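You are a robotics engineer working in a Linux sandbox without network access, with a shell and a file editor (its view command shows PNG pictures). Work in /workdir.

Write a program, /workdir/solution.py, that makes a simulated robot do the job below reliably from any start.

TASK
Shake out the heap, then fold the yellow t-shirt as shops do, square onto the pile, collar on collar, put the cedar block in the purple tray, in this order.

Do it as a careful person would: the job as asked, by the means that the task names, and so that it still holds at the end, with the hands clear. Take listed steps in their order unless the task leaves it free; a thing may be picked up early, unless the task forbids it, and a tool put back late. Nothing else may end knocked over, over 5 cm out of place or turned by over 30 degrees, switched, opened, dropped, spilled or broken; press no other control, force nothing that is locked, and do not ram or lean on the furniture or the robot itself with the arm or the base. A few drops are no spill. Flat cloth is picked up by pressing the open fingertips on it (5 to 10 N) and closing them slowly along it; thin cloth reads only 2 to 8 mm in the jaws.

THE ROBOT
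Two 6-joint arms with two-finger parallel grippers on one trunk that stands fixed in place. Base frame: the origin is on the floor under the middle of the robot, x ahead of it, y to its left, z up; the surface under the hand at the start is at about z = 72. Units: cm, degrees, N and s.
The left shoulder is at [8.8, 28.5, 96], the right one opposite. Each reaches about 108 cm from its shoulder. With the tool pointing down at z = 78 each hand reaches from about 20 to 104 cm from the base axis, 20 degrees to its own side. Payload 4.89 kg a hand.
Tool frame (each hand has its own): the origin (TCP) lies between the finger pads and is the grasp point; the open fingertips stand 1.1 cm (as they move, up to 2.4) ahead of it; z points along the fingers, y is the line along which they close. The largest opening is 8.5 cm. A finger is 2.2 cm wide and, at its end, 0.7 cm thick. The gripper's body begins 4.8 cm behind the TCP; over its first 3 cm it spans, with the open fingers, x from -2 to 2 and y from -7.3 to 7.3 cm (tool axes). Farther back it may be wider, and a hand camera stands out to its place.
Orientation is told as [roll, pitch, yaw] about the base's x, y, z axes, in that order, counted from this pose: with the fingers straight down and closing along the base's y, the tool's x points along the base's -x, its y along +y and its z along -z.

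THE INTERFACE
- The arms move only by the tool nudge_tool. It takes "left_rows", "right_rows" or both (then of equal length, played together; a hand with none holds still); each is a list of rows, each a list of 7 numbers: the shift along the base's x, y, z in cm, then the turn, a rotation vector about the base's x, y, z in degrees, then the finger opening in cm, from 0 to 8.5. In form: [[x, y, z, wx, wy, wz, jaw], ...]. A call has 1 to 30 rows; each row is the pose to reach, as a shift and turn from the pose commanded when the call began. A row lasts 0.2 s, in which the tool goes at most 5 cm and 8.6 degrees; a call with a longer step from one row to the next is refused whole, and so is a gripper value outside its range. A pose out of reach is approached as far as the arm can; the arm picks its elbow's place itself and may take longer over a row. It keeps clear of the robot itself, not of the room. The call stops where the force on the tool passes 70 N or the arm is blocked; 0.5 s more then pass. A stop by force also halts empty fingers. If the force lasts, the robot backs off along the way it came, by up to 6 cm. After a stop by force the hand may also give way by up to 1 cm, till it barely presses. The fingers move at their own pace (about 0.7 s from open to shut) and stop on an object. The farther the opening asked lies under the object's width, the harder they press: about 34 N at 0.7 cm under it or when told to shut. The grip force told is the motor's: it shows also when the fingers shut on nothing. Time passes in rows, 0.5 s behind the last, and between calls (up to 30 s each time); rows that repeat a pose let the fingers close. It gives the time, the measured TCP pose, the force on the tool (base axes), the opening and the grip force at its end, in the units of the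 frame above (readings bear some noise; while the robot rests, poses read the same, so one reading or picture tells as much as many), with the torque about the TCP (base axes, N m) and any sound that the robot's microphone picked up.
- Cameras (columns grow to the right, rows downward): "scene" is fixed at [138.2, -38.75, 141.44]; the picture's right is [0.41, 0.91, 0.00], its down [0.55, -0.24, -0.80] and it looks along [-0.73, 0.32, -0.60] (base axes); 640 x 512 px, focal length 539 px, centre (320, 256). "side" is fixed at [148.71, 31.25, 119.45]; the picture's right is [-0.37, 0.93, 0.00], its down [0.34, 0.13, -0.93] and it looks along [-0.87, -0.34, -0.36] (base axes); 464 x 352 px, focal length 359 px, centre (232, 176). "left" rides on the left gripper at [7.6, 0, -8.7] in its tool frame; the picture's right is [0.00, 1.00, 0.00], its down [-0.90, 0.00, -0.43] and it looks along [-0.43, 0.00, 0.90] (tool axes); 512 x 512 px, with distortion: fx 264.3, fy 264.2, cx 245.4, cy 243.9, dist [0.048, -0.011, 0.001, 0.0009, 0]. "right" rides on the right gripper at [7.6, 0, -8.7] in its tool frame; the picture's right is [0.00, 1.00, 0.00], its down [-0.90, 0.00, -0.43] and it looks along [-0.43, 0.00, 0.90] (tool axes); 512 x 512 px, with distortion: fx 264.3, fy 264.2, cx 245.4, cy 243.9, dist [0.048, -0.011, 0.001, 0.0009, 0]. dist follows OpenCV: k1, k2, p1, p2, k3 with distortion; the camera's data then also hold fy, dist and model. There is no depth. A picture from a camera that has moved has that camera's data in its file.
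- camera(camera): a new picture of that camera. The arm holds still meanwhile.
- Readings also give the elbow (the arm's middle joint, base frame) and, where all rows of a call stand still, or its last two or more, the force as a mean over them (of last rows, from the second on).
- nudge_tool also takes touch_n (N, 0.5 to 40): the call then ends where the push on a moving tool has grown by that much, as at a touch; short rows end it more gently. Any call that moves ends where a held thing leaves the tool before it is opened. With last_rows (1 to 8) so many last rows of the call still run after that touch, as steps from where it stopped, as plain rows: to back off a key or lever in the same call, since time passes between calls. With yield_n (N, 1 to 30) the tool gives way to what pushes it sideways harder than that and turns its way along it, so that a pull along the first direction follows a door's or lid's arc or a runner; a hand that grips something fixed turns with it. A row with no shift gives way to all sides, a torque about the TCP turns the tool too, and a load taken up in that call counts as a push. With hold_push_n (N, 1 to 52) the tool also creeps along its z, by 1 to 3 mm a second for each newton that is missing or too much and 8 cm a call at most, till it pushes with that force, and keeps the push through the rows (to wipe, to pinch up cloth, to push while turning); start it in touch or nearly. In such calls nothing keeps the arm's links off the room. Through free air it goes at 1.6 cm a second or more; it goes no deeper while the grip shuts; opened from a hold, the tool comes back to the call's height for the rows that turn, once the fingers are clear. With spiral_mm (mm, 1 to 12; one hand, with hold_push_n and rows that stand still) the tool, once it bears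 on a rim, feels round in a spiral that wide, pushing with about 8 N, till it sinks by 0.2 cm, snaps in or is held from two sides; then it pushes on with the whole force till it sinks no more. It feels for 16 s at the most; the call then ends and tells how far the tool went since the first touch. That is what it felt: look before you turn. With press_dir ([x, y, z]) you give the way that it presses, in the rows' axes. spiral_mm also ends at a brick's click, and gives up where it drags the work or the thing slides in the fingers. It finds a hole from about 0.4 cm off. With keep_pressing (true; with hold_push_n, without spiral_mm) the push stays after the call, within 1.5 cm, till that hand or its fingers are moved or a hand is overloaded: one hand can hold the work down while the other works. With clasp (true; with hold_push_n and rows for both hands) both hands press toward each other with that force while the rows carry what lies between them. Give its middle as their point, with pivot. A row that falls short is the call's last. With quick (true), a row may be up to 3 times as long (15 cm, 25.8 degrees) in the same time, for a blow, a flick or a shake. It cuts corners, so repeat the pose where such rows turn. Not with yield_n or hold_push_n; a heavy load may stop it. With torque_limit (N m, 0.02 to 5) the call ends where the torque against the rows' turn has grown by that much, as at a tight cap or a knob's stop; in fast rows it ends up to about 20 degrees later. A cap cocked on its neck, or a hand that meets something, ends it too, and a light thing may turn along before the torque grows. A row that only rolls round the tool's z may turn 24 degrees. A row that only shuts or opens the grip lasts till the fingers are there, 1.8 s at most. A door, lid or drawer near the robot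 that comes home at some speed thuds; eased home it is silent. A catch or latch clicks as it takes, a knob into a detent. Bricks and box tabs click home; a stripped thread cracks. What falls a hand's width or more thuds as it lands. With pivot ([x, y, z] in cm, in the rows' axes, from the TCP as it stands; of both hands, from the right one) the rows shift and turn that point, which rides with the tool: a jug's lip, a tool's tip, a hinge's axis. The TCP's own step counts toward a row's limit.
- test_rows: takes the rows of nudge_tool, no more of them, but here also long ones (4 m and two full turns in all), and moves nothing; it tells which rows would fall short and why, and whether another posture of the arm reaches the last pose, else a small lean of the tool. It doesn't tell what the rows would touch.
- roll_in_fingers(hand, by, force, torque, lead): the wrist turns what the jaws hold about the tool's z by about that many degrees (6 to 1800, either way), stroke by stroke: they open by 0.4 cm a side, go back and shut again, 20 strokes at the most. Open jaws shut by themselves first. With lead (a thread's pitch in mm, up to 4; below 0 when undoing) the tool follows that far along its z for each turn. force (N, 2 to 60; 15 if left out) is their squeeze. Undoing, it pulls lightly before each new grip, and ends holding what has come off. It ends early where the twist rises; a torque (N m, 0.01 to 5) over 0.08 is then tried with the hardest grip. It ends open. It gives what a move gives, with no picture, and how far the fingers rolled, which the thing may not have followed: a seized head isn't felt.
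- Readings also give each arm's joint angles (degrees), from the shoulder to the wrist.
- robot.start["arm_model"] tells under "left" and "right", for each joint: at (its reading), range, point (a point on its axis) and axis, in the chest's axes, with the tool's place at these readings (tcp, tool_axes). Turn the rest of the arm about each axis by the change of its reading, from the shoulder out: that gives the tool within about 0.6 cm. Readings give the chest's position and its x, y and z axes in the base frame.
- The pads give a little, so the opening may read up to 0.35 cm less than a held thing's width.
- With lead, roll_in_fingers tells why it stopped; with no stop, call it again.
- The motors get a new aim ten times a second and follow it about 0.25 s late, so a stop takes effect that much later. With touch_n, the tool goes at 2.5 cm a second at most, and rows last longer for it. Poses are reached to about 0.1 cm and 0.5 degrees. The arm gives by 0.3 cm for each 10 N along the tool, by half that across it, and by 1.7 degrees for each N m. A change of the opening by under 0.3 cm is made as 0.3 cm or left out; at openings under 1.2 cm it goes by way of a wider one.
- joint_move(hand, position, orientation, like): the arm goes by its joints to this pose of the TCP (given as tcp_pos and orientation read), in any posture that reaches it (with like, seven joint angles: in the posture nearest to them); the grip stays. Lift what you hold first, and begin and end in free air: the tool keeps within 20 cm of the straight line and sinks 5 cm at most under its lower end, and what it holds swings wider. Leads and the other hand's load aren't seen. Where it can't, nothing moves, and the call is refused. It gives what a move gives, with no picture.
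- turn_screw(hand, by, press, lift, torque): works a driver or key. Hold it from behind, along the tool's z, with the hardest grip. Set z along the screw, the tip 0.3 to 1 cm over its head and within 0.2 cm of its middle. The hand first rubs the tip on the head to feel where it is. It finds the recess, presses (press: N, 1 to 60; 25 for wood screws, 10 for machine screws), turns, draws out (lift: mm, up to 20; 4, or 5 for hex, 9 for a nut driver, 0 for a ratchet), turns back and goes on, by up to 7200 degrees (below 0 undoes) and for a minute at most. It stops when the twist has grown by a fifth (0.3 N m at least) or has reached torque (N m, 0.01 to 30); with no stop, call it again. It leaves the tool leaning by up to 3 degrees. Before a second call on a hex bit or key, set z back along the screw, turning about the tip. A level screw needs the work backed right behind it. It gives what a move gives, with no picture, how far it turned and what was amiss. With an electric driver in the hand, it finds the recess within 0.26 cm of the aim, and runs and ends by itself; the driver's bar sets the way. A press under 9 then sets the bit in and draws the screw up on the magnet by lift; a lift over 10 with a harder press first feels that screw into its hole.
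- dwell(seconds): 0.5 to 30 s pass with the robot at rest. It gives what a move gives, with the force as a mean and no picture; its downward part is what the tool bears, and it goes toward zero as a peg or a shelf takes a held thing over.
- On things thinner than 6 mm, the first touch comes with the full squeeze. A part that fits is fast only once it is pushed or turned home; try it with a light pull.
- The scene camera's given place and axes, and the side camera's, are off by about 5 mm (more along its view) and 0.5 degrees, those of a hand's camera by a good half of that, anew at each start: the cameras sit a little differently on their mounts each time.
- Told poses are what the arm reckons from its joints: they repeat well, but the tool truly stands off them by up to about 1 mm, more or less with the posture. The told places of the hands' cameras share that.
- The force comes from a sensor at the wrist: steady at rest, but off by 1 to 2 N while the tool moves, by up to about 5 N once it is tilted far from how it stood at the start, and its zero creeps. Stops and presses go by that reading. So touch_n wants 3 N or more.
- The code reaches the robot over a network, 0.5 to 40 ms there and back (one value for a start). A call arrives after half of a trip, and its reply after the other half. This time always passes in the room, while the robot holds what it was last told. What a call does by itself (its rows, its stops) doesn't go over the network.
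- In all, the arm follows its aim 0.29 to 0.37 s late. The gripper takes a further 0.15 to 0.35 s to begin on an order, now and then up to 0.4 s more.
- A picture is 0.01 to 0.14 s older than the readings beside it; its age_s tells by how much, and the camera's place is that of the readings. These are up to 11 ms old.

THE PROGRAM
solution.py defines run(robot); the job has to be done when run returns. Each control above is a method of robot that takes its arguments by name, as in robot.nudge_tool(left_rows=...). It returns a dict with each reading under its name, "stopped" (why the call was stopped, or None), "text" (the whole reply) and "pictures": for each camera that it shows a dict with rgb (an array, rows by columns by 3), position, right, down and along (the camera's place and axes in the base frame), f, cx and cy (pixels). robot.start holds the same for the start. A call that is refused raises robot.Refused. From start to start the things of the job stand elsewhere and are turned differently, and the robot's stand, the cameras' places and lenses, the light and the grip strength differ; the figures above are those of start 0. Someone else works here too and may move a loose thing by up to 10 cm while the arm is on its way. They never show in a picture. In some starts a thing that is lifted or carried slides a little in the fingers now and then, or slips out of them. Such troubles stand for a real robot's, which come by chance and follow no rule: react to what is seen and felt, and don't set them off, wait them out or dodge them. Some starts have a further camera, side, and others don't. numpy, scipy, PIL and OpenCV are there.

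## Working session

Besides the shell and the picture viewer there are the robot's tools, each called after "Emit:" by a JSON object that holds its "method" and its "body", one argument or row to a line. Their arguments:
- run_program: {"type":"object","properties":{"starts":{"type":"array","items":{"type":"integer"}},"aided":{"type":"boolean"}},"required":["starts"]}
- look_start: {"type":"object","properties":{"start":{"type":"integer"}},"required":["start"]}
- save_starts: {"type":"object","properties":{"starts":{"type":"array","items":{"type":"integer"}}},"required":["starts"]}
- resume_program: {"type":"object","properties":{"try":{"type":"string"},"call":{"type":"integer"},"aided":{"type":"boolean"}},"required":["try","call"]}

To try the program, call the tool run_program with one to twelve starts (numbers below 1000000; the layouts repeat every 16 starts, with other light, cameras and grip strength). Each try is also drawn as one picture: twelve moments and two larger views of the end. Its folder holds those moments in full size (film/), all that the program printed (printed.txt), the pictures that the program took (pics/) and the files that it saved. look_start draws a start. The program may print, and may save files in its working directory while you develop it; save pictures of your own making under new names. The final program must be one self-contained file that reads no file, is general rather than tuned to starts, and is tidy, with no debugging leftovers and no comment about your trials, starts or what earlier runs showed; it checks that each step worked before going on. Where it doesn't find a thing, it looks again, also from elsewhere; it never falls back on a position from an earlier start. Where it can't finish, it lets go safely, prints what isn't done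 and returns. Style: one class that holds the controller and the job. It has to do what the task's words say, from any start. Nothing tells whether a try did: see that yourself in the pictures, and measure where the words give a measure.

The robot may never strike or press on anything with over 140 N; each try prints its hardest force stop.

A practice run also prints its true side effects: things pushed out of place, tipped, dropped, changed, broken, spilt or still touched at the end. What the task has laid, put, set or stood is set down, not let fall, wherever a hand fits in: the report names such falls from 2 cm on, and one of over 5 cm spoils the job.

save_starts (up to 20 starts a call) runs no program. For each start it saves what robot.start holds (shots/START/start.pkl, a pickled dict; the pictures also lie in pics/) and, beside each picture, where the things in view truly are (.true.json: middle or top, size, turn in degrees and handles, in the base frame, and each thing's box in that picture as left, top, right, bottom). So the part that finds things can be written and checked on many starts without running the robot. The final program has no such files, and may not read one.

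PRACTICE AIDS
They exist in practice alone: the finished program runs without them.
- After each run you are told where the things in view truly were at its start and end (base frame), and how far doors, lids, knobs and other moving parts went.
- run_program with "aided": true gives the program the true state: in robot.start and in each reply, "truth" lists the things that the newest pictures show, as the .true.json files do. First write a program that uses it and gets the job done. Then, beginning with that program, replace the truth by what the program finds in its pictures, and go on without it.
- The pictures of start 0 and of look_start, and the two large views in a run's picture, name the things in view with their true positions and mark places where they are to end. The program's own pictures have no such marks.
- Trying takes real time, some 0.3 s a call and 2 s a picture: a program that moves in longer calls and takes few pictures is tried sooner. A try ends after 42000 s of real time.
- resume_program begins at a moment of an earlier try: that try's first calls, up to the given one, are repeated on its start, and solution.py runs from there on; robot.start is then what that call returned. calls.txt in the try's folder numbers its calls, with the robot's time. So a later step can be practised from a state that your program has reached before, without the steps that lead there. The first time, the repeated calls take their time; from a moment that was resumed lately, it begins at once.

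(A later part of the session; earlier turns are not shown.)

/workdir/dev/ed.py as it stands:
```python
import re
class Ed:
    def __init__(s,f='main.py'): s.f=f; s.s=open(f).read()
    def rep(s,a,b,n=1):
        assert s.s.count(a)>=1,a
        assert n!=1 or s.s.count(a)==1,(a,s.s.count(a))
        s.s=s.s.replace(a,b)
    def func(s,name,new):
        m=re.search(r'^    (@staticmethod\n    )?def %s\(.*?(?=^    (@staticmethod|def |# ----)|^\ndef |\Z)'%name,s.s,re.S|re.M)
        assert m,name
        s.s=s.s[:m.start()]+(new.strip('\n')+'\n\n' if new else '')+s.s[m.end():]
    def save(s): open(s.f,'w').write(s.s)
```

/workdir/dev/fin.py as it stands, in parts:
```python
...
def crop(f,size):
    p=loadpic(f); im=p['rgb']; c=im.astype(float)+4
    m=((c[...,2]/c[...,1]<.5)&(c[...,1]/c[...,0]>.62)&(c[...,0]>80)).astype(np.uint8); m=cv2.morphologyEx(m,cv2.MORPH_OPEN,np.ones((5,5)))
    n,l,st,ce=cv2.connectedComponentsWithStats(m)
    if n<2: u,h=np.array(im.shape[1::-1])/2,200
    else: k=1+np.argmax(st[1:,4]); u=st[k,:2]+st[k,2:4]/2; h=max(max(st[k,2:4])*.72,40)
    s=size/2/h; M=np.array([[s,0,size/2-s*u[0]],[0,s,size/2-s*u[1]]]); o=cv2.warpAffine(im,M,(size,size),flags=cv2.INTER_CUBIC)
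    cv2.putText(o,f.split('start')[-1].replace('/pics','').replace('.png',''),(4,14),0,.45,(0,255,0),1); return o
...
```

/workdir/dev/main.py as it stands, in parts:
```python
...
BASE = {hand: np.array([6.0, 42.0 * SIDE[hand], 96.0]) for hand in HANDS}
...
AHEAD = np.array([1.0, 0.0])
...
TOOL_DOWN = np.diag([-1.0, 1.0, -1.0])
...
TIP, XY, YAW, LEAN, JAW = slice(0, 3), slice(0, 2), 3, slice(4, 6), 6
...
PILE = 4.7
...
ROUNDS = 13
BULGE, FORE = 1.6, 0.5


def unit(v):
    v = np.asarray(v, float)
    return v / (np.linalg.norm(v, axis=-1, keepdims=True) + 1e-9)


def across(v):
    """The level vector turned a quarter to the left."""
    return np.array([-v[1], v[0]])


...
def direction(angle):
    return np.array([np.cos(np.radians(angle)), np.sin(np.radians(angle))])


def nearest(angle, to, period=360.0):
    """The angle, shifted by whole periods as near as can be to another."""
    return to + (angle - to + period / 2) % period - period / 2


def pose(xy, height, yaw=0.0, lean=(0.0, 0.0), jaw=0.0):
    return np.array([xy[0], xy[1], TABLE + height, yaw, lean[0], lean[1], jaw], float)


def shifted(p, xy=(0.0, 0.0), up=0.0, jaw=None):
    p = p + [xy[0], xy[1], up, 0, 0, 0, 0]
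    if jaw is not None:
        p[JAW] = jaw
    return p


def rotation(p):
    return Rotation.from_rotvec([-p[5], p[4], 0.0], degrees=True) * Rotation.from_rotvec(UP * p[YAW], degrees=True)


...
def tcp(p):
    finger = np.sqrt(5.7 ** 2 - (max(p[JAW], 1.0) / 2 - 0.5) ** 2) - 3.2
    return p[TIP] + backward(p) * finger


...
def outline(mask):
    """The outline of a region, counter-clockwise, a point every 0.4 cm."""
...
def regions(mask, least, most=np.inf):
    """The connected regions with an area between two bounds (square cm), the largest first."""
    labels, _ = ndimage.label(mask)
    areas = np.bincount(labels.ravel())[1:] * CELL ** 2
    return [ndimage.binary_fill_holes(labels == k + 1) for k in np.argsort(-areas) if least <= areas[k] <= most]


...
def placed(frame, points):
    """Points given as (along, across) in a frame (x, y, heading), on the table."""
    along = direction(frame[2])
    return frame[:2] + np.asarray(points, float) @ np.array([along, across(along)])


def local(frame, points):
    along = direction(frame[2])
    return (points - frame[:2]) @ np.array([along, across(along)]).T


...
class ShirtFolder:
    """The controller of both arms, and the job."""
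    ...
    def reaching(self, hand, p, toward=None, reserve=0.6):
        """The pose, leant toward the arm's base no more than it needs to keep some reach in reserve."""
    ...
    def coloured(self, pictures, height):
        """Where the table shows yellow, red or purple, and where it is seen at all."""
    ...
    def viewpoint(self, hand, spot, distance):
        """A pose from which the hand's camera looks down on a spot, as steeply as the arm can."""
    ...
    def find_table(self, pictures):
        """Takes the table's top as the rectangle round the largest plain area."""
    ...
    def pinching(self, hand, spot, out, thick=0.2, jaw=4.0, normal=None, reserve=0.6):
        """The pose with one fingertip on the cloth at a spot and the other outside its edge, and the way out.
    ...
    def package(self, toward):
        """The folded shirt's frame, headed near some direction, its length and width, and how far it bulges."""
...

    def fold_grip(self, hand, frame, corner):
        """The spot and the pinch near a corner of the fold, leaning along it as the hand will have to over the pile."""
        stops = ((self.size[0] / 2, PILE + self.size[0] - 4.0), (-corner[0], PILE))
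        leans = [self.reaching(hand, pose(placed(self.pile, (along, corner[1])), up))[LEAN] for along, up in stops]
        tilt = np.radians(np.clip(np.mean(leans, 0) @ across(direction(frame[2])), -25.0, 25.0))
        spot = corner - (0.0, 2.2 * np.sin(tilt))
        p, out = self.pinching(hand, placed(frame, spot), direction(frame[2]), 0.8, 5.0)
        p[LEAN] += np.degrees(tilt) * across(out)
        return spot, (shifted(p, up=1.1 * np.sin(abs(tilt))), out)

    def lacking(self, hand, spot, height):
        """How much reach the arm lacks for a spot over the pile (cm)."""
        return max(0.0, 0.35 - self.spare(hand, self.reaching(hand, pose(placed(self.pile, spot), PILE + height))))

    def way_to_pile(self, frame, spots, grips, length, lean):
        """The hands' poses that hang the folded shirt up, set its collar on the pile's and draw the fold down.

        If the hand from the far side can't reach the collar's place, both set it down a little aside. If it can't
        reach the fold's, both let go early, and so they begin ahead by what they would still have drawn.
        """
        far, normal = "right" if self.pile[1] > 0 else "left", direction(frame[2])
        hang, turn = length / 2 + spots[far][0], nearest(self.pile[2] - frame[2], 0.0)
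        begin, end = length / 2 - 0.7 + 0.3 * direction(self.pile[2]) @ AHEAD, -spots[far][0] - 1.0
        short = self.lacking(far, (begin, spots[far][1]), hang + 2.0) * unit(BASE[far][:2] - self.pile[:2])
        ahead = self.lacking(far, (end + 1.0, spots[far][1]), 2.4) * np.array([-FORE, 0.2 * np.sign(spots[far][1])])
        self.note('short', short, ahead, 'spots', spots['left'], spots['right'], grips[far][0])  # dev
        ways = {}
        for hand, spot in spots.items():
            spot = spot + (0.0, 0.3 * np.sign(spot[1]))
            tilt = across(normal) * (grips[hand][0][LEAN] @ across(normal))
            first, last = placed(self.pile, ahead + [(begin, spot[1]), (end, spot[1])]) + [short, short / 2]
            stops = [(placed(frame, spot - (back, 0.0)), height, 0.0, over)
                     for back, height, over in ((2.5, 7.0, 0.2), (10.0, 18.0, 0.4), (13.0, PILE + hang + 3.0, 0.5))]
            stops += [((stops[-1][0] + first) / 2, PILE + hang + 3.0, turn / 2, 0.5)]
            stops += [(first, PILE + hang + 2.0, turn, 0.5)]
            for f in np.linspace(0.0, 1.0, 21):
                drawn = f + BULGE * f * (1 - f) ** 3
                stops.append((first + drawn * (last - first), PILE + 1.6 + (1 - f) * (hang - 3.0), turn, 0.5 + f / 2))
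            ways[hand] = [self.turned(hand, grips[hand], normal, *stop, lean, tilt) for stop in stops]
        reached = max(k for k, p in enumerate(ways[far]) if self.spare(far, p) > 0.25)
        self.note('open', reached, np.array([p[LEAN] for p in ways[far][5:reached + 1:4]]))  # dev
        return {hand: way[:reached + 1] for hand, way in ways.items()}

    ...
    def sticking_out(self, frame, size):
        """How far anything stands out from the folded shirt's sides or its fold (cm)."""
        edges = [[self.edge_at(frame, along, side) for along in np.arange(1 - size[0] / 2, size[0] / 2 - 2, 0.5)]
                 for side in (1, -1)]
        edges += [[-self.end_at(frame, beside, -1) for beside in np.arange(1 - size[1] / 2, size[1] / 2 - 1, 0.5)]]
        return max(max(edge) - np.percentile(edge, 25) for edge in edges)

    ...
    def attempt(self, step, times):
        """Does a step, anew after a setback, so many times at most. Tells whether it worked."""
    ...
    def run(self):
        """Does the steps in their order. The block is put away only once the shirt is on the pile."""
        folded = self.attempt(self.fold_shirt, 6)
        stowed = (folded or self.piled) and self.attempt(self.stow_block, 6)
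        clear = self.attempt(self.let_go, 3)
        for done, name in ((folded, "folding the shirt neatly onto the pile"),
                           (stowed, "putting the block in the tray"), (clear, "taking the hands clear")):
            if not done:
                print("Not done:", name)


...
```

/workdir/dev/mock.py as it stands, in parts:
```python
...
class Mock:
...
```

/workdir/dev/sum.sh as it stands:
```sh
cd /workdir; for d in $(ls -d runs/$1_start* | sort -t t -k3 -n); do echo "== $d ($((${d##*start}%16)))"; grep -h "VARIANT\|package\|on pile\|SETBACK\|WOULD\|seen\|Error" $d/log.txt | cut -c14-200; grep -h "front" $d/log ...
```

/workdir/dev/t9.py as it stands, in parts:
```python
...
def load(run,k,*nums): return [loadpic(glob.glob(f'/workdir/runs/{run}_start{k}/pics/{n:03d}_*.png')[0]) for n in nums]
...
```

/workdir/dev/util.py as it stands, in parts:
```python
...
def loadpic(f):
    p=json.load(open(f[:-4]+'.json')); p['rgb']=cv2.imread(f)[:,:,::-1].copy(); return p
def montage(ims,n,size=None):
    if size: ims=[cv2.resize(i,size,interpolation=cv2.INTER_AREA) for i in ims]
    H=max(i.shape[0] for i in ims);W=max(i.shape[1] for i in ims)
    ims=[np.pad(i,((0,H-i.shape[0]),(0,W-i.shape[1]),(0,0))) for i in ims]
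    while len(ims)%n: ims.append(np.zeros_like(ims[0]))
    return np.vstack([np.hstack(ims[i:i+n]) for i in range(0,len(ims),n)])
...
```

Emit:
{"method": "run_program", "body": {
  "starts": [537,553,569,585,435,451,467,434,423,428,429,431]
}}

```text
start 537: the program ran to its end; ended at 246 s after 128 calls; force stops 0; side effects: none; picture: runs/029_start537/film.png
truly, at the start (base frame, cm): yellow t-shirt middle [71.4, 32.4, 75.2], its own corners (two of the hem, then the upper outer ends) [[72.7, 40.3, 72.1], [71.9, 33.0, 72.1], [60.8, 29.6, 72.1], [80.1, 36.2, 72.1]], the middle of its top edge [67.5, 24.7, 72.5], 21% lying open; cedar block middle [95.6, 30.4, 73.1], turned 71.0 degrees; purple tray top [98.0, -40.4, 72.6], turned 89.0 degrees; yellow cleaning cloth middle [32.7, 67.7, 88.1], its own corners [[43.1, 75.7, 88.2], [23.4, 76.3, 88.1], [22.7, 60.4, 88.1], [42.3, 59.8, 88.1]], 100% lying open
truly, at the end (base frame, cm): yellow t-shirt middle [82.5, -40.2, 78.5], its own corners (two of the hem, then the upper outer ends) [[75.7, -45.4, 77.2], [74.8, -38.0, 77.3], [78.9, -38.2, 78.7], [79.6, -44.2, 77.7]], the middle of its top edge [72.1, -40.6, 76.9], 25% lying open; cedar block middle [98.2, -40.6, 73.7], turned 90.0 degrees; purple tray top [98.0, -40.4, 72.6], turned 89.0 degrees; yellow cleaning cloth middle [32.7, 67.7, 88.1], its own corners [[43.1, 75.7, 88.2], [23.4, 76.3, 88.1], [22.7, 60.4, 88.1], [42.3, 59.8, 88.1]], 100% lying open

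start 553: the program ran to its end; ended at 249 s after 127 calls; force stops 0; side effects: none; picture: runs/029_start553/film.png
truly, at the start (base frame, cm): yellow t-shirt middle [71.4, 32.4, 75.2], its own corners (two of the hem, then the upper outer ends) [[72.7, 40.3, 72.1], [71.9, 33.0, 72.1], [60.8, 29.6, 72.1], [80.1, 36.2, 72.1]], the middle of its top edge [67.5, 24.7, 72.5], 21% lying open; cedar block middle [95.6, 30.4, 73.1], turned 71.0 degrees; purple tray top [98.0, -40.4, 72.6], turned 89.0 degrees
truly, at the end (base frame, cm): yellow t-shirt middle [81.3, -39.9, 78.4], its own corners (two of the hem, then the upper outer ends) [[73.7, -45.6, 78.0], [75.4, -35.7, 77.4], [78.4, -35.1, 78.5], [75.2, -44.2, 78.6]], the middle of its top edge [69.3, -39.0, 76.5], 27% lying open; cedar block middle [97.8, -40.2, 73.7], turned 90.0 degrees; purple tray top [98.0, -40.4, 72.6], turned 89.0 degrees

start 569: the program ran to its end; ended at 265 s after 136 calls; force stops 0; side effects: none; picture: runs/029_start569/film.png
truly, at the start (base frame, cm): yellow t-shirt middle [71.4, 32.4, 75.2], its own corners (two of the hem, then the upper outer ends) [[72.7, 40.3, 72.1], [71.9, 33.0, 72.1], [60.8, 29.6, 72.1], [80.1, 36.2, 72.1]], the middle of its top edge [67.5, 24.7, 72.5], 21% lying open; cedar block middle [95.6, 30.4, 73.1], turned 71.0 degrees; purple tray top [98.0, -40.4, 72.6], turned 89.0 degrees; yellow cleaning cloth middle [32.7, 67.7, 88.1], its own corners [[43.1, 75.7, 88.2], [23.4, 76.3, 88.1], [22.7, 60.4, 88.1], [42.3, 59.8, 88.1]], 100% lying open; folded red t-shirt middle [80.8, -40.5, 75.7], turned 90.0 degrees; folded blue t-shirt middle [81.4, -39.9, 73.6], turned 87.0 degrees
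truly, at the end (base frame, cm): yellow t-shirt middle [81.1, -40.0, 78.3], its own corners (two of the hem, then the upper outer ends) [[74.2, -44.0, 77.4], [74.6, -33.8, 77.4], [76.4, -34.2, 79.6], [77.1, -43.1, 79.2]], the middle of its top edge [69.9, -39.7, 76.9], 27% lying open; cedar block middle [97.7, -40.3, 73.7], turned 90.0 degrees; purple tray top [98.0, -40.4, 72.6], turned 89.0 degrees; yellow cleaning cloth middle [32.7, 67.7, 88.1], its own corners [[43.1, 75.7, 88.2], [23.4, 76.3, 88.1], [22.7, 60.4, 88.1], [42.3, 59.8, 88.1]], 100% lying open

start 585: the program ran to its end; ended at 269 s after 136 calls; force stops 0; side effects: none; picture: runs/029_start585/film.png
truly, at the start (base frame, cm): yellow t-shirt middle [71.4, 32.4, 75.2], its own corners (two of the hem, then the upper outer ends) [[72.7, 40.3, 72.1], [71.9, 33.0, 72.1], [60.8, 29.6, 72.1], [80.1, 36.2, 72.1]], the middle of its top edge [67.5, 24.7, 72.5], 21% lying open; cedar block middle [95.6, 30.4, 73.1], turned 71.0 degrees; purple tray top [98.0, -40.4, 72.6], turned 89.0 degrees
truly, at the end (base frame, cm): yellow t-shirt middle [81.6, -40.5, 78.1], its own corners (two of the hem, then the upper outer ends) [[74.9, -47.0, 77.3], [75.3, -36.4, 77.4], [76.5, -36.0, 77.6], [76.4, -43.9, 77.1]], the middle of its top edge [69.9, -40.0, 76.9], 29% lying open; cedar block middle [97.9, -40.8, 73.7], turned 90.0 degrees; purple tray top [98.0, -40.4, 72.6], turned 89.0 degrees; yellow cleaning cloth middle [32.7, 67.7, 88.1], its own corners [[43.1, 75.7, 88.2], [23.4, 76.3, 88.1], [22.7, 60.4, 88.1], [42.3, 59.8, 88.1]], 100% lying open

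start 435: the program ran to its end; ended at 215 s after 108 calls; force stops 0; side effects: none; picture: runs/029_start435/film.png
truly, at the start (base frame, cm): yellow t-shirt middle [64.2, -18.2, 75.2], its own corners (two of the hem, then the upper outer ends) [[62.5, -25.9, 72.1], [63.7, -18.7, 72.1], [75.0, -16.1, 72.1], [55.3, -21.4, 72.1]], the middle of its top edge [68.7, -10.7, 72.5], 21% lying open; cedar block middle [37.6, -9.8, 73.1], turned -61.0 degrees; purple tray top [37.6, 60.1, 72.6], turned -90.0 degrees
truly, at the end (base frame, cm): yellow t-shirt middle [52.5, 59.0, 78.1], its own corners (two of the hem, then the upper outer ends) [[60.2, 64.5, 77.4], [59.9, 55.3, 78.1], [55.2, 55.8, 78.5], [54.1, 61.3, 77.3]], the middle of its top edge [64.5, 59.1, 76.9], 28% lying open; cedar block middle [38.2, 60.6, 73.7], turned -90.0 degrees; purple tray top [37.6, 60.1, 72.6], turned -90.0 degrees; folded red t-shirt middle [54.6, 60.6, 75.7], turned -89.0 degrees; order board middle [50.4, 60.1, 73.5], turned -90.0 degrees; folded blue t-shirt middle [54.1, 60.0, 73.6], turned -91.0 degrees

start 451: the program ran to its end; ended at 211 s after 106 calls; force stops 0; side effects: none; picture: runs/029_start451/film.png
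truly, at the start (base frame, cm): yellow t-shirt middle [64.2, -18.2, 75.2], its own corners (two of the hem, then the upper outer ends) [[62.5, -25.9, 72.1], [63.7, -18.7, 72.1], [75.0, -16.1, 72.1], [55.3, -21.4, 72.1]], the middle of its top edge [68.7, -10.7, 72.5], 21% lying open; cedar block middle [37.6, -9.8, 73.1], turned -61.0 degrees; purple tray top [37.6, 60.1, 72.6], turned -90.0 degrees
truly, at the end (base frame, cm): yellow t-shirt middle [53.4, 59.1, 78.1], its own corners (two of the hem, then the upper outer ends) [[61.2, 63.6, 77.2], [61.1, 54.0, 77.3], [58.0, 53.7, 78.2], [56.9, 64.5, 78.9]], the middle of its top edge [65.5, 60.3, 76.9], 28% lying open; cedar block middle [38.1, 59.5, 73.7], turned -90.0 degrees; purple tray top [37.6, 60.1, 72.6], turned -90.0 degrees; folded red t-shirt middle [54.6, 60.6, 75.7], turned -89.0 degrees; order board middle [50.4, 60.1, 73.5], turned -90.0 degrees; folded blue t-shirt middle [54.1, 60.0, 73.6], turned -91.0 degrees

start 467: the program ran to its end; ended at 234 s after 118 calls; force stops 0; side effects: none; picture: runs/029_start467/film.png
truly, at the start (base frame, cm): yellow t-shirt middle [64.2, -18.2, 75.2], its own corners (two of the hem, then the upper outer ends) [[62.5, -25.9, 72.1], [63.7, -18.7, 72.1], [75.0, -16.1, 72.1], [55.3, -21.4, 72.1]], the middle of its top edge [68.7, -10.7, 72.5], 21% lying open; cedar block middle [37.6, -9.8, 73.1], turned -61.0 degrees; purple tray top [37.6, 60.1, 72.6], turned -90.0 degrees
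truly, at the end (base frame, cm): yellow t-shirt middle [53.3, 58.7, 78.1], its own corners (two of the hem, then the upper outer ends) [[61.1, 62.3, 77.7], [61.7, 55.0, 77.5], [58.4, 54.2, 78.9], [58.6, 63.4, 78.3]], the middle of its top edge [64.8, 57.9, 76.9], 27% lying open; cedar block middle [37.9, 60.0, 73.7], turned 0.0 degrees; purple tray top [37.6, 60.1, 72.6], turned -90.0 degrees; folded red t-shirt middle [54.5, 60.6, 75.7], turned -89.0 degrees; order board middle [50.4, 60.1, 73.5], turned -90.0 degrees; folded blue t-shirt middle [54.0, 60.0, 73.6], turned -91.0 degrees

start 434: the program ran to its end; ended at 280 s after 148 calls; force stops 0; side effects: none; picture: runs/029_start434/film.png
truly, at the start (base frame, cm): yellow t-shirt middle [68.1, 33.0, 75.2], its own corners (two of the hem, then the upper outer ends) [[68.7, 40.9, 72.1], [68.5, 33.6, 72.1], [57.6, 29.5, 72.1], [76.5, 37.3, 72.1]], the middle of its top edge [64.6, 25.0, 72.5], 21% lying open; cedar block middle [92.2, 31.0, 73.1], turned 110.0 degrees; purple tray top [94.3, -40.0, 72.6], turned 90.0 degrees; folded red t-shirt middle [77.2, -40.5, 75.7], turned 91.0 degrees; folded blue t-shirt middle [77.7, -39.9, 73.6], turned 89.0 degrees; yellow cleaning cloth middle [27.7, 67.7, 88.1], its own corners [[38.1, 75.7, 88.2], [18.4, 76.3, 88.1], [17.7, 60.4, 88.1], [37.3, 59.8, 88.1]], 100% lying open
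truly, at the end (base frame, cm): yellow t-shirt middle [78.0, -40.7, 78.1], its own corners (two of the hem, then the upper outer ends) [[70.7, -47.8, 77.4], [71.6, -36.1, 77.9], [74.2, -36.1, 78.0], [71.0, -46.4, 77.9]], the middle of its top edge [66.1, -39.5, 76.8], 30% lying open; cedar block middle [94.4, -40.2, 73.7], turned 90.0 degrees; purple tray top [94.3, -40.0, 72.6], turned 90.0 degrees; yellow cleaning cloth middle [27.7, 67.7, 88.1], its own corners [[38.1, 75.7, 88.2], [18.4, 76.3, 88.1], [17.7, 60.4, 88.1], [37.3, 59.8, 88.1]], 100% lying open
Setback: an arm was held up: stopped in row 11 (right hand): the held thing left the tool; the commanded pose is now the measured one

start 423: the program ran to its end; ended at 287 s after 145 calls; force stops 0; side effects: none; picture: runs/029_start423/film.png
truly, at the start (base frame, cm): yellow t-shirt middle [71.0, 32.5, 75.2], its own corners (two of the hem, then the upper outer ends) [[69.5, 40.3, 72.1], [71.2, 33.2, 72.1], [61.8, 26.3, 72.1], [77.9, 39.0, 72.1]], the middle of its top edge [69.8, 23.9, 72.5], 21% lying open; cedar block middle [93.7, 29.6, 73.1], turned 106.0 degrees; purple tray top [94.3, -40.0, 72.6], turned 90.0 degrees
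truly, at the end (base frame, cm): yellow t-shirt middle [77.5, -40.0, 78.2], its own corners (two of the hem, then the upper outer ends) [[70.2, -45.1, 77.4], [70.6, -36.0, 77.4], [74.6, -35.6, 78.7], [71.8, -42.9, 77.6]], the middle of its top edge [65.5, -39.4, 76.8], 28% lying open; cedar block middle [94.6, -40.0, 73.7], turned 90.0 degrees; purple tray top [94.3, -40.0, 72.6], turned 90.0 degrees; yellow cleaning cloth middle [27.7, 67.7, 88.1], its own corners [[38.1, 75.7, 88.2], [18.4, 76.3, 88.1], [17.7, 60.4, 88.1], [37.3, 59.8, 88.1]], 100% lying open
Setback: an arm was held up: stopped in row 10 (left hand): the held thing left the tool; the commanded pose is now the measured one

start 428: the program ran to its end; ended at 266 s after 135 calls; force stops 0; side effects: none; picture: runs/029_start428/film.png
truly, at the start (base frame, cm): yellow t-shirt middle [69.9, 32.2, 75.2], its own corners (two of the hem, then the upper outer ends) [[70.5, 40.1, 72.1], [70.3, 32.8, 72.1], [59.4, 28.7, 72.1], [78.3, 36.5, 72.1]], the middle of its top edge [66.4, 24.2, 72.5], 21% lying open; cedar block middle [89.8, 30.6, 73.1], turned 111.0 degrees; purple tray top [94.3, -40.0, 72.6], turned 90.0 degrees
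truly, at the end (base frame, cm): yellow t-shirt middle [77.4, -40.4, 78.2], its own corners (two of the hem, then the upper outer ends) [[70.3, -45.2, 77.6], [70.5, -36.9, 77.4], [74.0, -36.7, 77.8], [72.1, -45.2, 78.2]], the middle of its top edge [65.6, -40.1, 76.6], 26% lying open; cedar block middle [94.2, -40.5, 73.7], turned -180.0 degrees; purple tray top [94.3, -40.0, 72.6], turned 90.0 degrees; yellow cleaning cloth middle [27.7, 67.7, 88.1], its own corners [[38.1, 75.7, 88.2], [18.4, 76.3, 88.1], [17.7, 60.4, 88.1], [37.3, 59.8, 88.1]], 100% lying open; detergent pod middle [27.5, 81.0, 89.3], turned 87.0 degrees

start 429: the program ran to its end; ended at 294 s after 142 calls; force stops 0; side effects: none; picture: runs/029_start429/film.png
truly, at the start (base frame, cm): yellow t-shirt middle [71.3, -22.1, 75.2], its own corners (two of the hem, then the upper outer ends) [[69.6, -29.8, 72.1], [70.8, -22.6, 72.1], [82.1, -20.0, 72.1], [62.4, -25.3, 72.1]], the middle of its top edge [75.8, -14.6, 72.5], 21% lying open; cedar block middle [41.9, -13.6, 73.1], turned -97.0 degrees; purple tray top [40.7, 55.0, 72.6], turned -90.0 degrees
truly, at the end (base frame, cm): yellow t-shirt middle [56.7, 55.5, 78.1], its own corners (two of the hem, then the upper outer ends) [[66.0, 58.9, 77.6], [63.5, 50.4, 79.1], [59.8, 50.8, 78.1], [61.4, 62.4, 77.9]], the middle of its top edge [68.0, 56.3, 76.9], 27% lying open; cedar block middle [41.4, 54.9, 73.7], turned -90.0 degrees; purple tray top [40.7, 55.0, 72.6], turned -90.0 degrees; folded red t-shirt middle [57.8, 55.5, 75.7], turned -89.0 degrees; order board middle [53.5, 55.0, 73.5], turned -90.0 degrees; folded blue t-shirt middle [57.3, 54.9, 73.6], turned -91.0 degrees

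start 431: the program ran to its end; ended at 255 s after 128 calls; force stops 0; side effects: none; picture: runs/029_start431/film.png
truly, at the start (base frame, cm): yellow t-shirt middle [89.4, -45.4, 75.2], its own corners (two of the hem, then the upper outer ends) [[88.7, -53.3, 72.1], [89.0, -46.0, 72.1], [99.9, -41.9, 72.1], [81.0, -49.7, 72.1]], the middle of its top edge [92.9, -37.4, 72.5], 20% lying open; cedar block middle [61.0, -34.6, 73.1], turned -105.0 degrees; purple tray top [61.0, 35.3, 72.6], turned -89.0 degrees; order board middle [73.8, 35.4, 73.5], turned -89.0 degrees; folded red t-shirt middle [78.1, 35.9, 75.7], turned -88.0 degrees; folded blue t-shirt middle [77.5, 35.3, 73.6], turned -91.0 degrees
truly, at the end (base frame, cm): yellow t-shirt middle [76.8, 36.1, 78.1], its own corners (two of the hem, then the upper outer ends) [[83.9, 40.8, 78.3], [83.8, 29.8, 77.3], [79.5, 33.1, 77.9], [81.4, 40.8, 78.4]], the middle of its top edge [89.4, 37.1, 76.8], 29% lying open; cedar block middle [61.2, 35.3, 73.7], turned -90.0 degrees; purple tray top [61.0, 35.3, 72.6], turned -89.0 degrees; order board middle [73.8, 35.4, 73.5], turned -89.0 degrees
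```

```bash
cd /workdir; sh dev/sum.sh 029 | grep -v VARIANT; python dev/fin.py 029 300 6 "over:0:0,on pile:0:0,on pile:0:1"
```

```text
== runs/029_start423 (7)
 package [74.1, 1.4, -179.3] [21.9, 17.9] 0.04
 on pile [0.9, -0.4] -3.81 [23.0, 18.6] 0.09 [[0.6, -0.5], [-0.6, 0.7]] 0.81
 SETBACK an arm was held up: stopped in row 10 (left hand): the held thing left the tool; the commanded pose is now the measured one
 front [87.0]
== runs/029_start428 (12)
 package [73.6, 0.5, -179.5] [21.9, 17.8] 0.04
 on pile [1.0, -0.3] -4.35 [23.7, 17.9] 0.09 [[0.9, -0.7], [-0.5, 0.0]] 0.51
 front [53.70
== runs/029_start429 (13)
 package [59.1, -0.5, -0.5] [21.7, 18.3] 0.07
 on pile [-0.1, -0.2] 0.58 [22.0, 18.2] 0.06 [[-0.5, -0.5], [-0.2, -0.1]] 0.3
 front [47.0]
== runs/029_start431 (15)
 package [61.1, -1.4, 0.8] [23.1, 18.5] 0.08
 on pile [0.2, -0.0] 2.77 [23.8, 19.8] 0.12 [[0.6, -0.2], [0.2, 0.4]] 1.21
 front [67.30
== runs/029_start434 (2)
 package [74.2, -0.3, -173.9] [22.5, 18.8] 0.07
 on pile [0.6, -0.0] -3.54 [24.2, 20.2] 0.1 [[0.6, 0.3], [0.1, 0.9]] 1.25
 SETBACK an arm was held up: stopped in row 11 (right hand): the held thing left the tool; the commanded pose is now the measured one
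 front [66.69
== runs/029_start435 (3)
 package [55.9, -1.4, -0.8] [21.9, 18.4] 0.05
 on pile [-1.0, -1.3] -1.34 [23.1, 18.7] 0.1 [[-1.0, -1.4], [1.1, 1.3]] 0.67
 front [85.80
== runs/029_start451 (3)
 package [56.8, -2.2, -0.7] [22.5, 18.5] 0.08
 on pile [-0.0, -1.5] 0.14 [22.9, 18.6] 0.08 [[0.1, -1.7], [0.2, 1.3]] 0.47
 front [76.80
== runs/029_start467 (3)
 package [55.2, -0.5, 0.0] [22.5, 17.5] 0.05
 on pile [-0.6, -2.0] -3.91 [22.2, 18.8] 0.1 [[-0.7, -2.2], [0.4, 2.2]] 0.84
 WOULD REDO the shirt does not lie square on the pile
 front [4.300
== runs/029_start537 (9)
 package [73.5, 1.1, -181.6] [21.3, 17.7] 0.05
 on pile [-1.2, -0.3] 4.41 [22.6, 17.8] 0.1 [[-1.1, -0.5], [1.5, 0.4]] 1.06
 front [45.5]
== runs/029_start553 (9)
 package [73.7, 0.8, -178.6] [21.9, 18.4] 0.08
 on pile [0.8, -0.7] -4.98 [24.4, 18.2] 0.09 [[1.0, -0.4], [0.0, 0.6]] 1.0
 front [62.40
== runs/029_start569 (9)
 package [74.0, 0.4, -176.2] [21.8, 18.6] 0.08
 on pile [1.0, -0.4] -2.25 [23.1, 18.3] 0.09 [[0.6, -0.7], [-0.8, 0.2]] 0.39
 front [70.40
== runs/029_start585 (9)
 package [73.3, 0.1, -177.9] [21.9, 18.8] 0.06
 on pile [1.1, -0.1] 1.34 [24.7, 18.9] 0.11 [[2.1, 0.1], [-0.3, -0.1]] 0.57
 on pile [0.9, -0.1] 1.1 [24.7, 18.9] 0.12 [[1.7, 0.0], [-0.1, -0.0]] 0.79
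 front [57.09
```

View /workdir/dev/o.png

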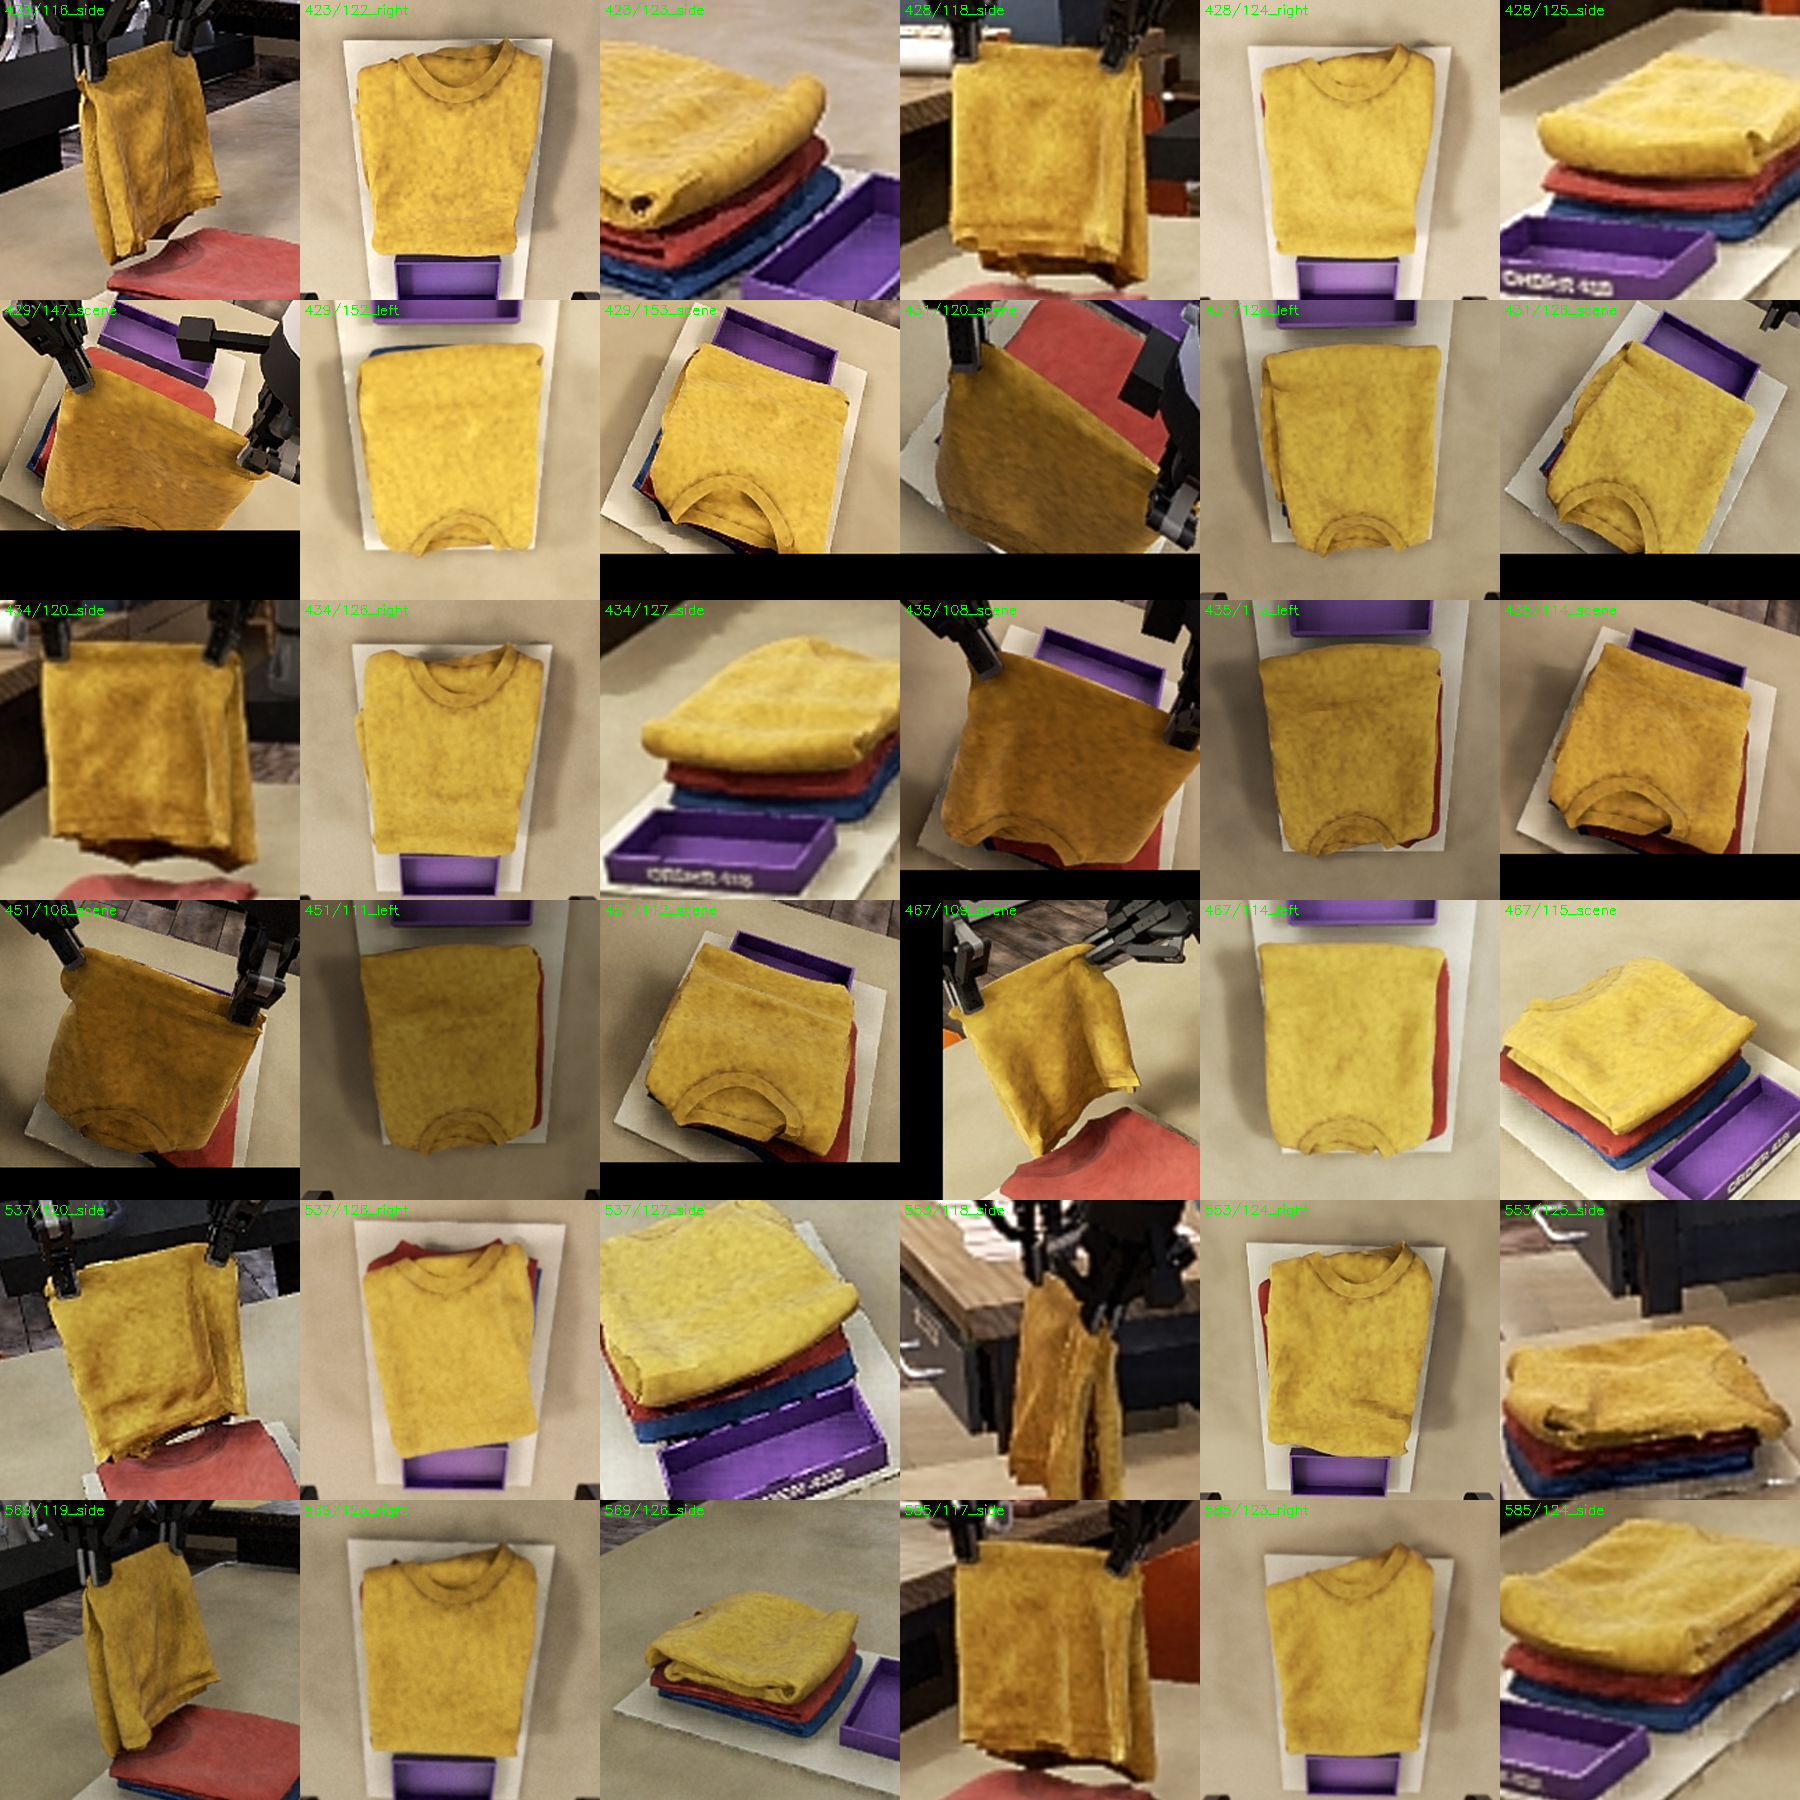

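```bash
cd /workdir/dev; cat > e53.py <<'EOF'
from ed import *
e=Ed()
e.rep('''BULGE, FORE = 1.6, 0.5
''','')
e.func('fold_grip','''
    def fold_grip(self, hand, frame, corner):
        """The spot and the pinch near a corner of the fold, leaning along it as the hand will have to over the pile.

        A leaning hand takes hold farther in, if it has the reach, so that its pads are on the cloth.
        """
        stops = [((self.size[0] / 2, corner[1]), self.size[0] - 4.0), ((-corner[0], corner[1]), 0.0)]
        leans = [self.reaching(hand, pose(placed(self.pile, spot), PILE + up))[LEAN] for spot, up in stops]
        tilt = np.clip(np.mean(leans, 0) @ across(direction(frame[2])), -25.0, 25.0)
        slope = np.sin(np.radians(abs(tilt)))
        spot = corner - (0.0, np.sign(corner[1]) * max(0.0, 2.2 * slope - self.lacking(hand, *stops[0]) / 4))
        p, out = self.pinching(hand, placed(frame, spot), direction(frame[2]), 0.8, 5.0)
        p[LEAN] += tilt * across(out)
        return spot, (shifted(p, up=1.1 * slope), out)
''')
e.rep('''        begin, end = length / 2 - 0.7 + 0.3 * direction(self.pile[2]) @ AHEAD, -spots[far][0] - 1.0
        short = self.lacking(far, (begin, spots[far][1]), hang + 2.0) * unit(BASE[far][:2] - self.pile[:2])
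        ahead = self.lacking(far, (end + 1.0, spots[far][1]), 2.4) * np.array([-FORE, 0.2 * np.sign(spots[far][1])])
''','''        facing, side = direction(self.pile[2]) @ AHEAD, np.sign(spots[far][1])
        begin, end, skew = length / 2 - 0.7 + 0.3 * facing, -spots[far][0] - 1.0, 0.35 * (facing - 1) * side
        short = self.lacking(far, (begin, spots[far][1]), hang + 2.0) * unit(BASE[far][:2] - self.pile[:2])
        ahead = self.lacking(far, (end + 1.0, spots[far][1]), 2.4) * np.array([-0.45, 0.2 * side])
''')
e.rep('ahead + [(begin, spot[1]), (end, spot[1])]) + [short, short / 2]','ahead + [(begin, spot[1] + skew), (end, spot[1])]) + [short, short / 3]')
e.rep('f + BULGE * f','f + 1.6 * f')
e.rep('''        """The hands' poses that hang the folded shirt up, set its collar on the pile's and draw the fold down.
''','''        """The hands' poses that hang the folded shirt up, set its collar on the pile's and lay it down in an arc.
''')
e.rep('self.attempt(self.stow_block, 6)','self.attempt(self.stow_block, 10)')
e.save()
EOF
python e53.py; timeout 560 python t5.py 211 217 210 221 2>&1 | grep "carry\|<<<\|Error"; cd ..; awk 'length>120 && !/# dev/' dev/main.py; cat > dev/final.sh <<'EOF'
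cd /workdir; grep -v "# dev" dev/main.py > solution.py; python -m py_compile solution.py && rm -rf __pycache__; python -m pyflakes solution.py 2>/dev/null; grep -n "self\.\(note\|show\|odd\|snap\|peek\)(" solution.py; wc -l solution.py
EOF
sh dev/final.sh; cat dev/t39.py
```

```text
   carry        t314.9 gap   2.1 spare   0.6 twist  114 
   carry        t311.3 gap   7.0 spare   0.6 twist  109 
   carry        t312.9 gap   3.4 spare   0.5 twist  110 
   carry        t315.1 gap   2.7 spare   0.6 twist  113 
1199 solution.py
import sys; sys.path.insert(0,'/workdir/dev')
from mock import *
from fin import *
def score(b,pictures,frame,height,tops,deeps):
    window = np.dstack(np.meshgrid(np.arange(LENGTH - 11, LENGTH, 0.1), np.arange(-8, 8, 0.1), indexing="ij"))
    angles = np.radians(np.linspace(-60, 60, 25))
    P=[(top,deep,half,shift) for top in tops for deep in deeps for half in (4.5, 5.0, 5.5, 6.0) for shift in np.arange(-2.4, 2.5, 0.4)]
    arcs = np.array([(11 - top - deep * np.cos(angles), 8 + shift + half * np.sin(angles)) for top,deep,half,shift in P])
    light = sample(np.log(b.redrawn(pictures[0], height)[0][..., :2].sum(2)), placed(frame, window))
    groove = ndimage.gaussian_filter(light, 7.0) - ndimage.gaussian_filter(light, 1.5)
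    d=np.percentile(ndimage.map_coordinates(groove, 10 * arcs.swapaxes(0, 1), order=1), 35, axis=1)
    im=np.dstack([np.clip(128-groove*1200,0,255).astype(np.uint8)]*3)
    for u,v in (10*arcs[d.argmax()].T[::3]).astype(int): im[min(u,109),min(v,159)]=(255,0,0)
    return round(d.max()*1000),np.array(P[d.argmax()]),im
ims=[]
for d in sorted(glob.glob('runs/02[56]_start*')):
    k=int(d.split('start')[1]); r=Mock(k%16); b=ShirtFolder(r)
    fs=[f for f in sorted(glob.glob(d+'/pics/*.png')) if '000_' not in f]
    b.find_table([loadpic(f) for f in fs[:4]])
    n=[float(x) for x in re.findall(r'-?\d+\.?\d*',[l for l in open(d+'/log.txt') if '] pile' in l][-1].split(']',1)[1])]; b.pile=np.array(n[:3])
    for t in times(d,'on pile'):
        p=[loadpic(pics_at(d,t)[0])]
        b.shirt=regions(b.coloured(p, PILE + 1.2)["yellow"], 120.0)[0]
        frame,size,_=b.package(direction(b.pile[2])); f=np.append(placed(frame, (size[0] / 2 - LENGTH, 0.0)), frame[2])
        s,P,im=score(b,p,f,PILE+1.6,np.arange(-1.6,4.3,.2),(4.1,4.6,5.1,5.6))
        print(k,t,b.shows_front(p,f,PILE+1.6),s,P); cv2.putText(im,f'{k} {s}',(2,12),0,.4,(0,255,0),1); ims.append(im)
save('dev/o.png',cv2.resize(montage(ims,9),None,fx=1.3,fy=1.3))
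```

```bash
cd /workdir; sed -i 's|self.lacking(hand, \*stops\[0\]) / 4|self.lacking(hand, *stops[0]) / 3|' dev/main.py; cp dev/main.py dev/main_030.py; sh dev/final.sh; python -m pyflakes --version; cat > dev/judge.py <<'EOF'
import sys; sys.path.insert(0,'/workdir/dev')
from mock import *
from fin import *
# judge.py RUN: measures the last close picture of the pile against the pile's true place and size
PILES={0:(67.2,-40.5,181),2:(77.2,-40.5,181),5:(77.2,-35.5,181),9:(80.9,-40.5,180),1:(63.1,50.9,2),3:(54.7,60.6,1),4:(57.9,46.1,1),10:(77.8,35.5,1),11:(78,35.6,1.5),13:(57.8,55.5,1),15:(78.1,35.9,2)}
for a,c in ((6,2),(7,2),(12,2),(8,5),(14,10)): PILES[a]=PILES[c]
ims=[]
for d in sorted(glob.glob(f'runs/{sys.argv[1]}_start*'),key=lambda d:int(d.split('start')[1])):
    k=int(d.split('start')[1]); r=Mock(k%16); b=ShirtFolder(r)
    fs=[f for f in sorted(glob.glob(d+'/pics/*.png')) if '000_' not in f]
    b.find_table([loadpic(f) for f in fs[:4]]); b.pile=np.array(PILES[k%16],float); b.size=np.array([22.9,18.9])
    hand='left' if b.pile[1]>0 else 'right'; v=b.viewpoint(hand,b.pile[:2],46.); c=tcp(v)+rotation(v).as_matrix()@TOOL_DOWN@[7.6,0,-8.7]
    near=[f for f in fs if hand in f and np.linalg.norm(json.load(open(f[:-4]+'.json'))['position']-c)<1.8]
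    if not near: print(k,'no picture'); continue
    p=[loadpic(near[-1])]; b.shirt=regions(b.coloured(p,PILE+1.2)['yellow'],120.)[0]
    frame,size,hollow=b.package(direction(b.pile[2])); ring=local(b.pile,outline(b.shirt)); edges=np.array([ring.max(0),-ring.min(0)])-b.size/2
    print(f'{k:5d} ({k%16:2d}) looks {len(near)} off',local(b.pile,frame[:2]),f'yaw {nearest(frame[2]-b.pile[2],0):5.1f} size',size-b.size,f'hollow {hollow:.2f} worst edge {np.abs(edges).max():.1f} sticks out {b.sticking_out(frame,size):.1f}')
    ims+=[crop(near[-1],300),cv2.resize(loadpic(fs[-1])['rgb'][:340,80:420],(300,300))]
save('dev/o.png',montage(ims,6))
EOF
python dev/judge.py 029
```

```text
1199 solution.py
  423 ( 7) looks 1 off [ 0.8 -0.2] yaw  -2.2 size [ 0.1 -0.3] hollow 0.09 worst edge 0.8 sticks out 0.8
  428 (12) looks 1 off [1.1 0.2] yaw  -3.4 size [ 0.8 -1. ] hollow 0.09 worst edge 1.0 sticks out 0.5
  429 (13) looks 1 off [-0.3 -0.2] yaw   1.7 size [-0.9 -0.7] hollow 0.06 worst edge 0.7 sticks out 0.3
  431 (15) looks 1 off [-0.2  0.1] yaw   4.1 size [0.9 0.9] hollow 0.12 worst edge 0.5 sticks out 1.2
  434 ( 2) looks 1 off [0.6 0.5] yaw  -2.6 size [1.3 1.3] hollow 0.10 worst edge 1.0 sticks out 1.2
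  435 ( 3) looks 1 off [-0.9 -0.9] yaw   0.6 size [ 0.2 -0.2] hollow 0.10 worst edge 1.0 sticks out 0.7
  451 ( 3) looks 1 off [ 0.1 -2. ] yaw   2.0 size [-0.  -0.3] hollow 0.08 worst edge 2.1 sticks out 0.5
  467 ( 3) looks 1 off [-0.9 -2.1] yaw  -2.4 size [-0.7 -0.1] hollow 0.10 worst edge 2.5 sticks out 0.8
  537 ( 9) looks 1 off [-1.5 -0.1] yaw   5.3 size [-0.3 -1.1] hollow 0.10 worst edge 1.9 sticks out 1.1
  553 ( 9) looks 1 off [ 0.8 -0.8] yaw  -3.8 size [ 1.5 -0.7] hollow 0.09 worst edge 1.2 sticks out 1.0
  569 ( 9) looks 1 off [ 1.  -0.6] yaw  -1.5 size [ 0.2 -0.6] hollow 0.09 worst edge 0.9 sticks out 0.4
  585 ( 9) looks 2 off [0.9 0.3] yaw   1.9 size [ 1.8 -0. ] hollow 0.12 worst edge 1.8 sticks out 0.8
python3.13: No module named pyflakes
```

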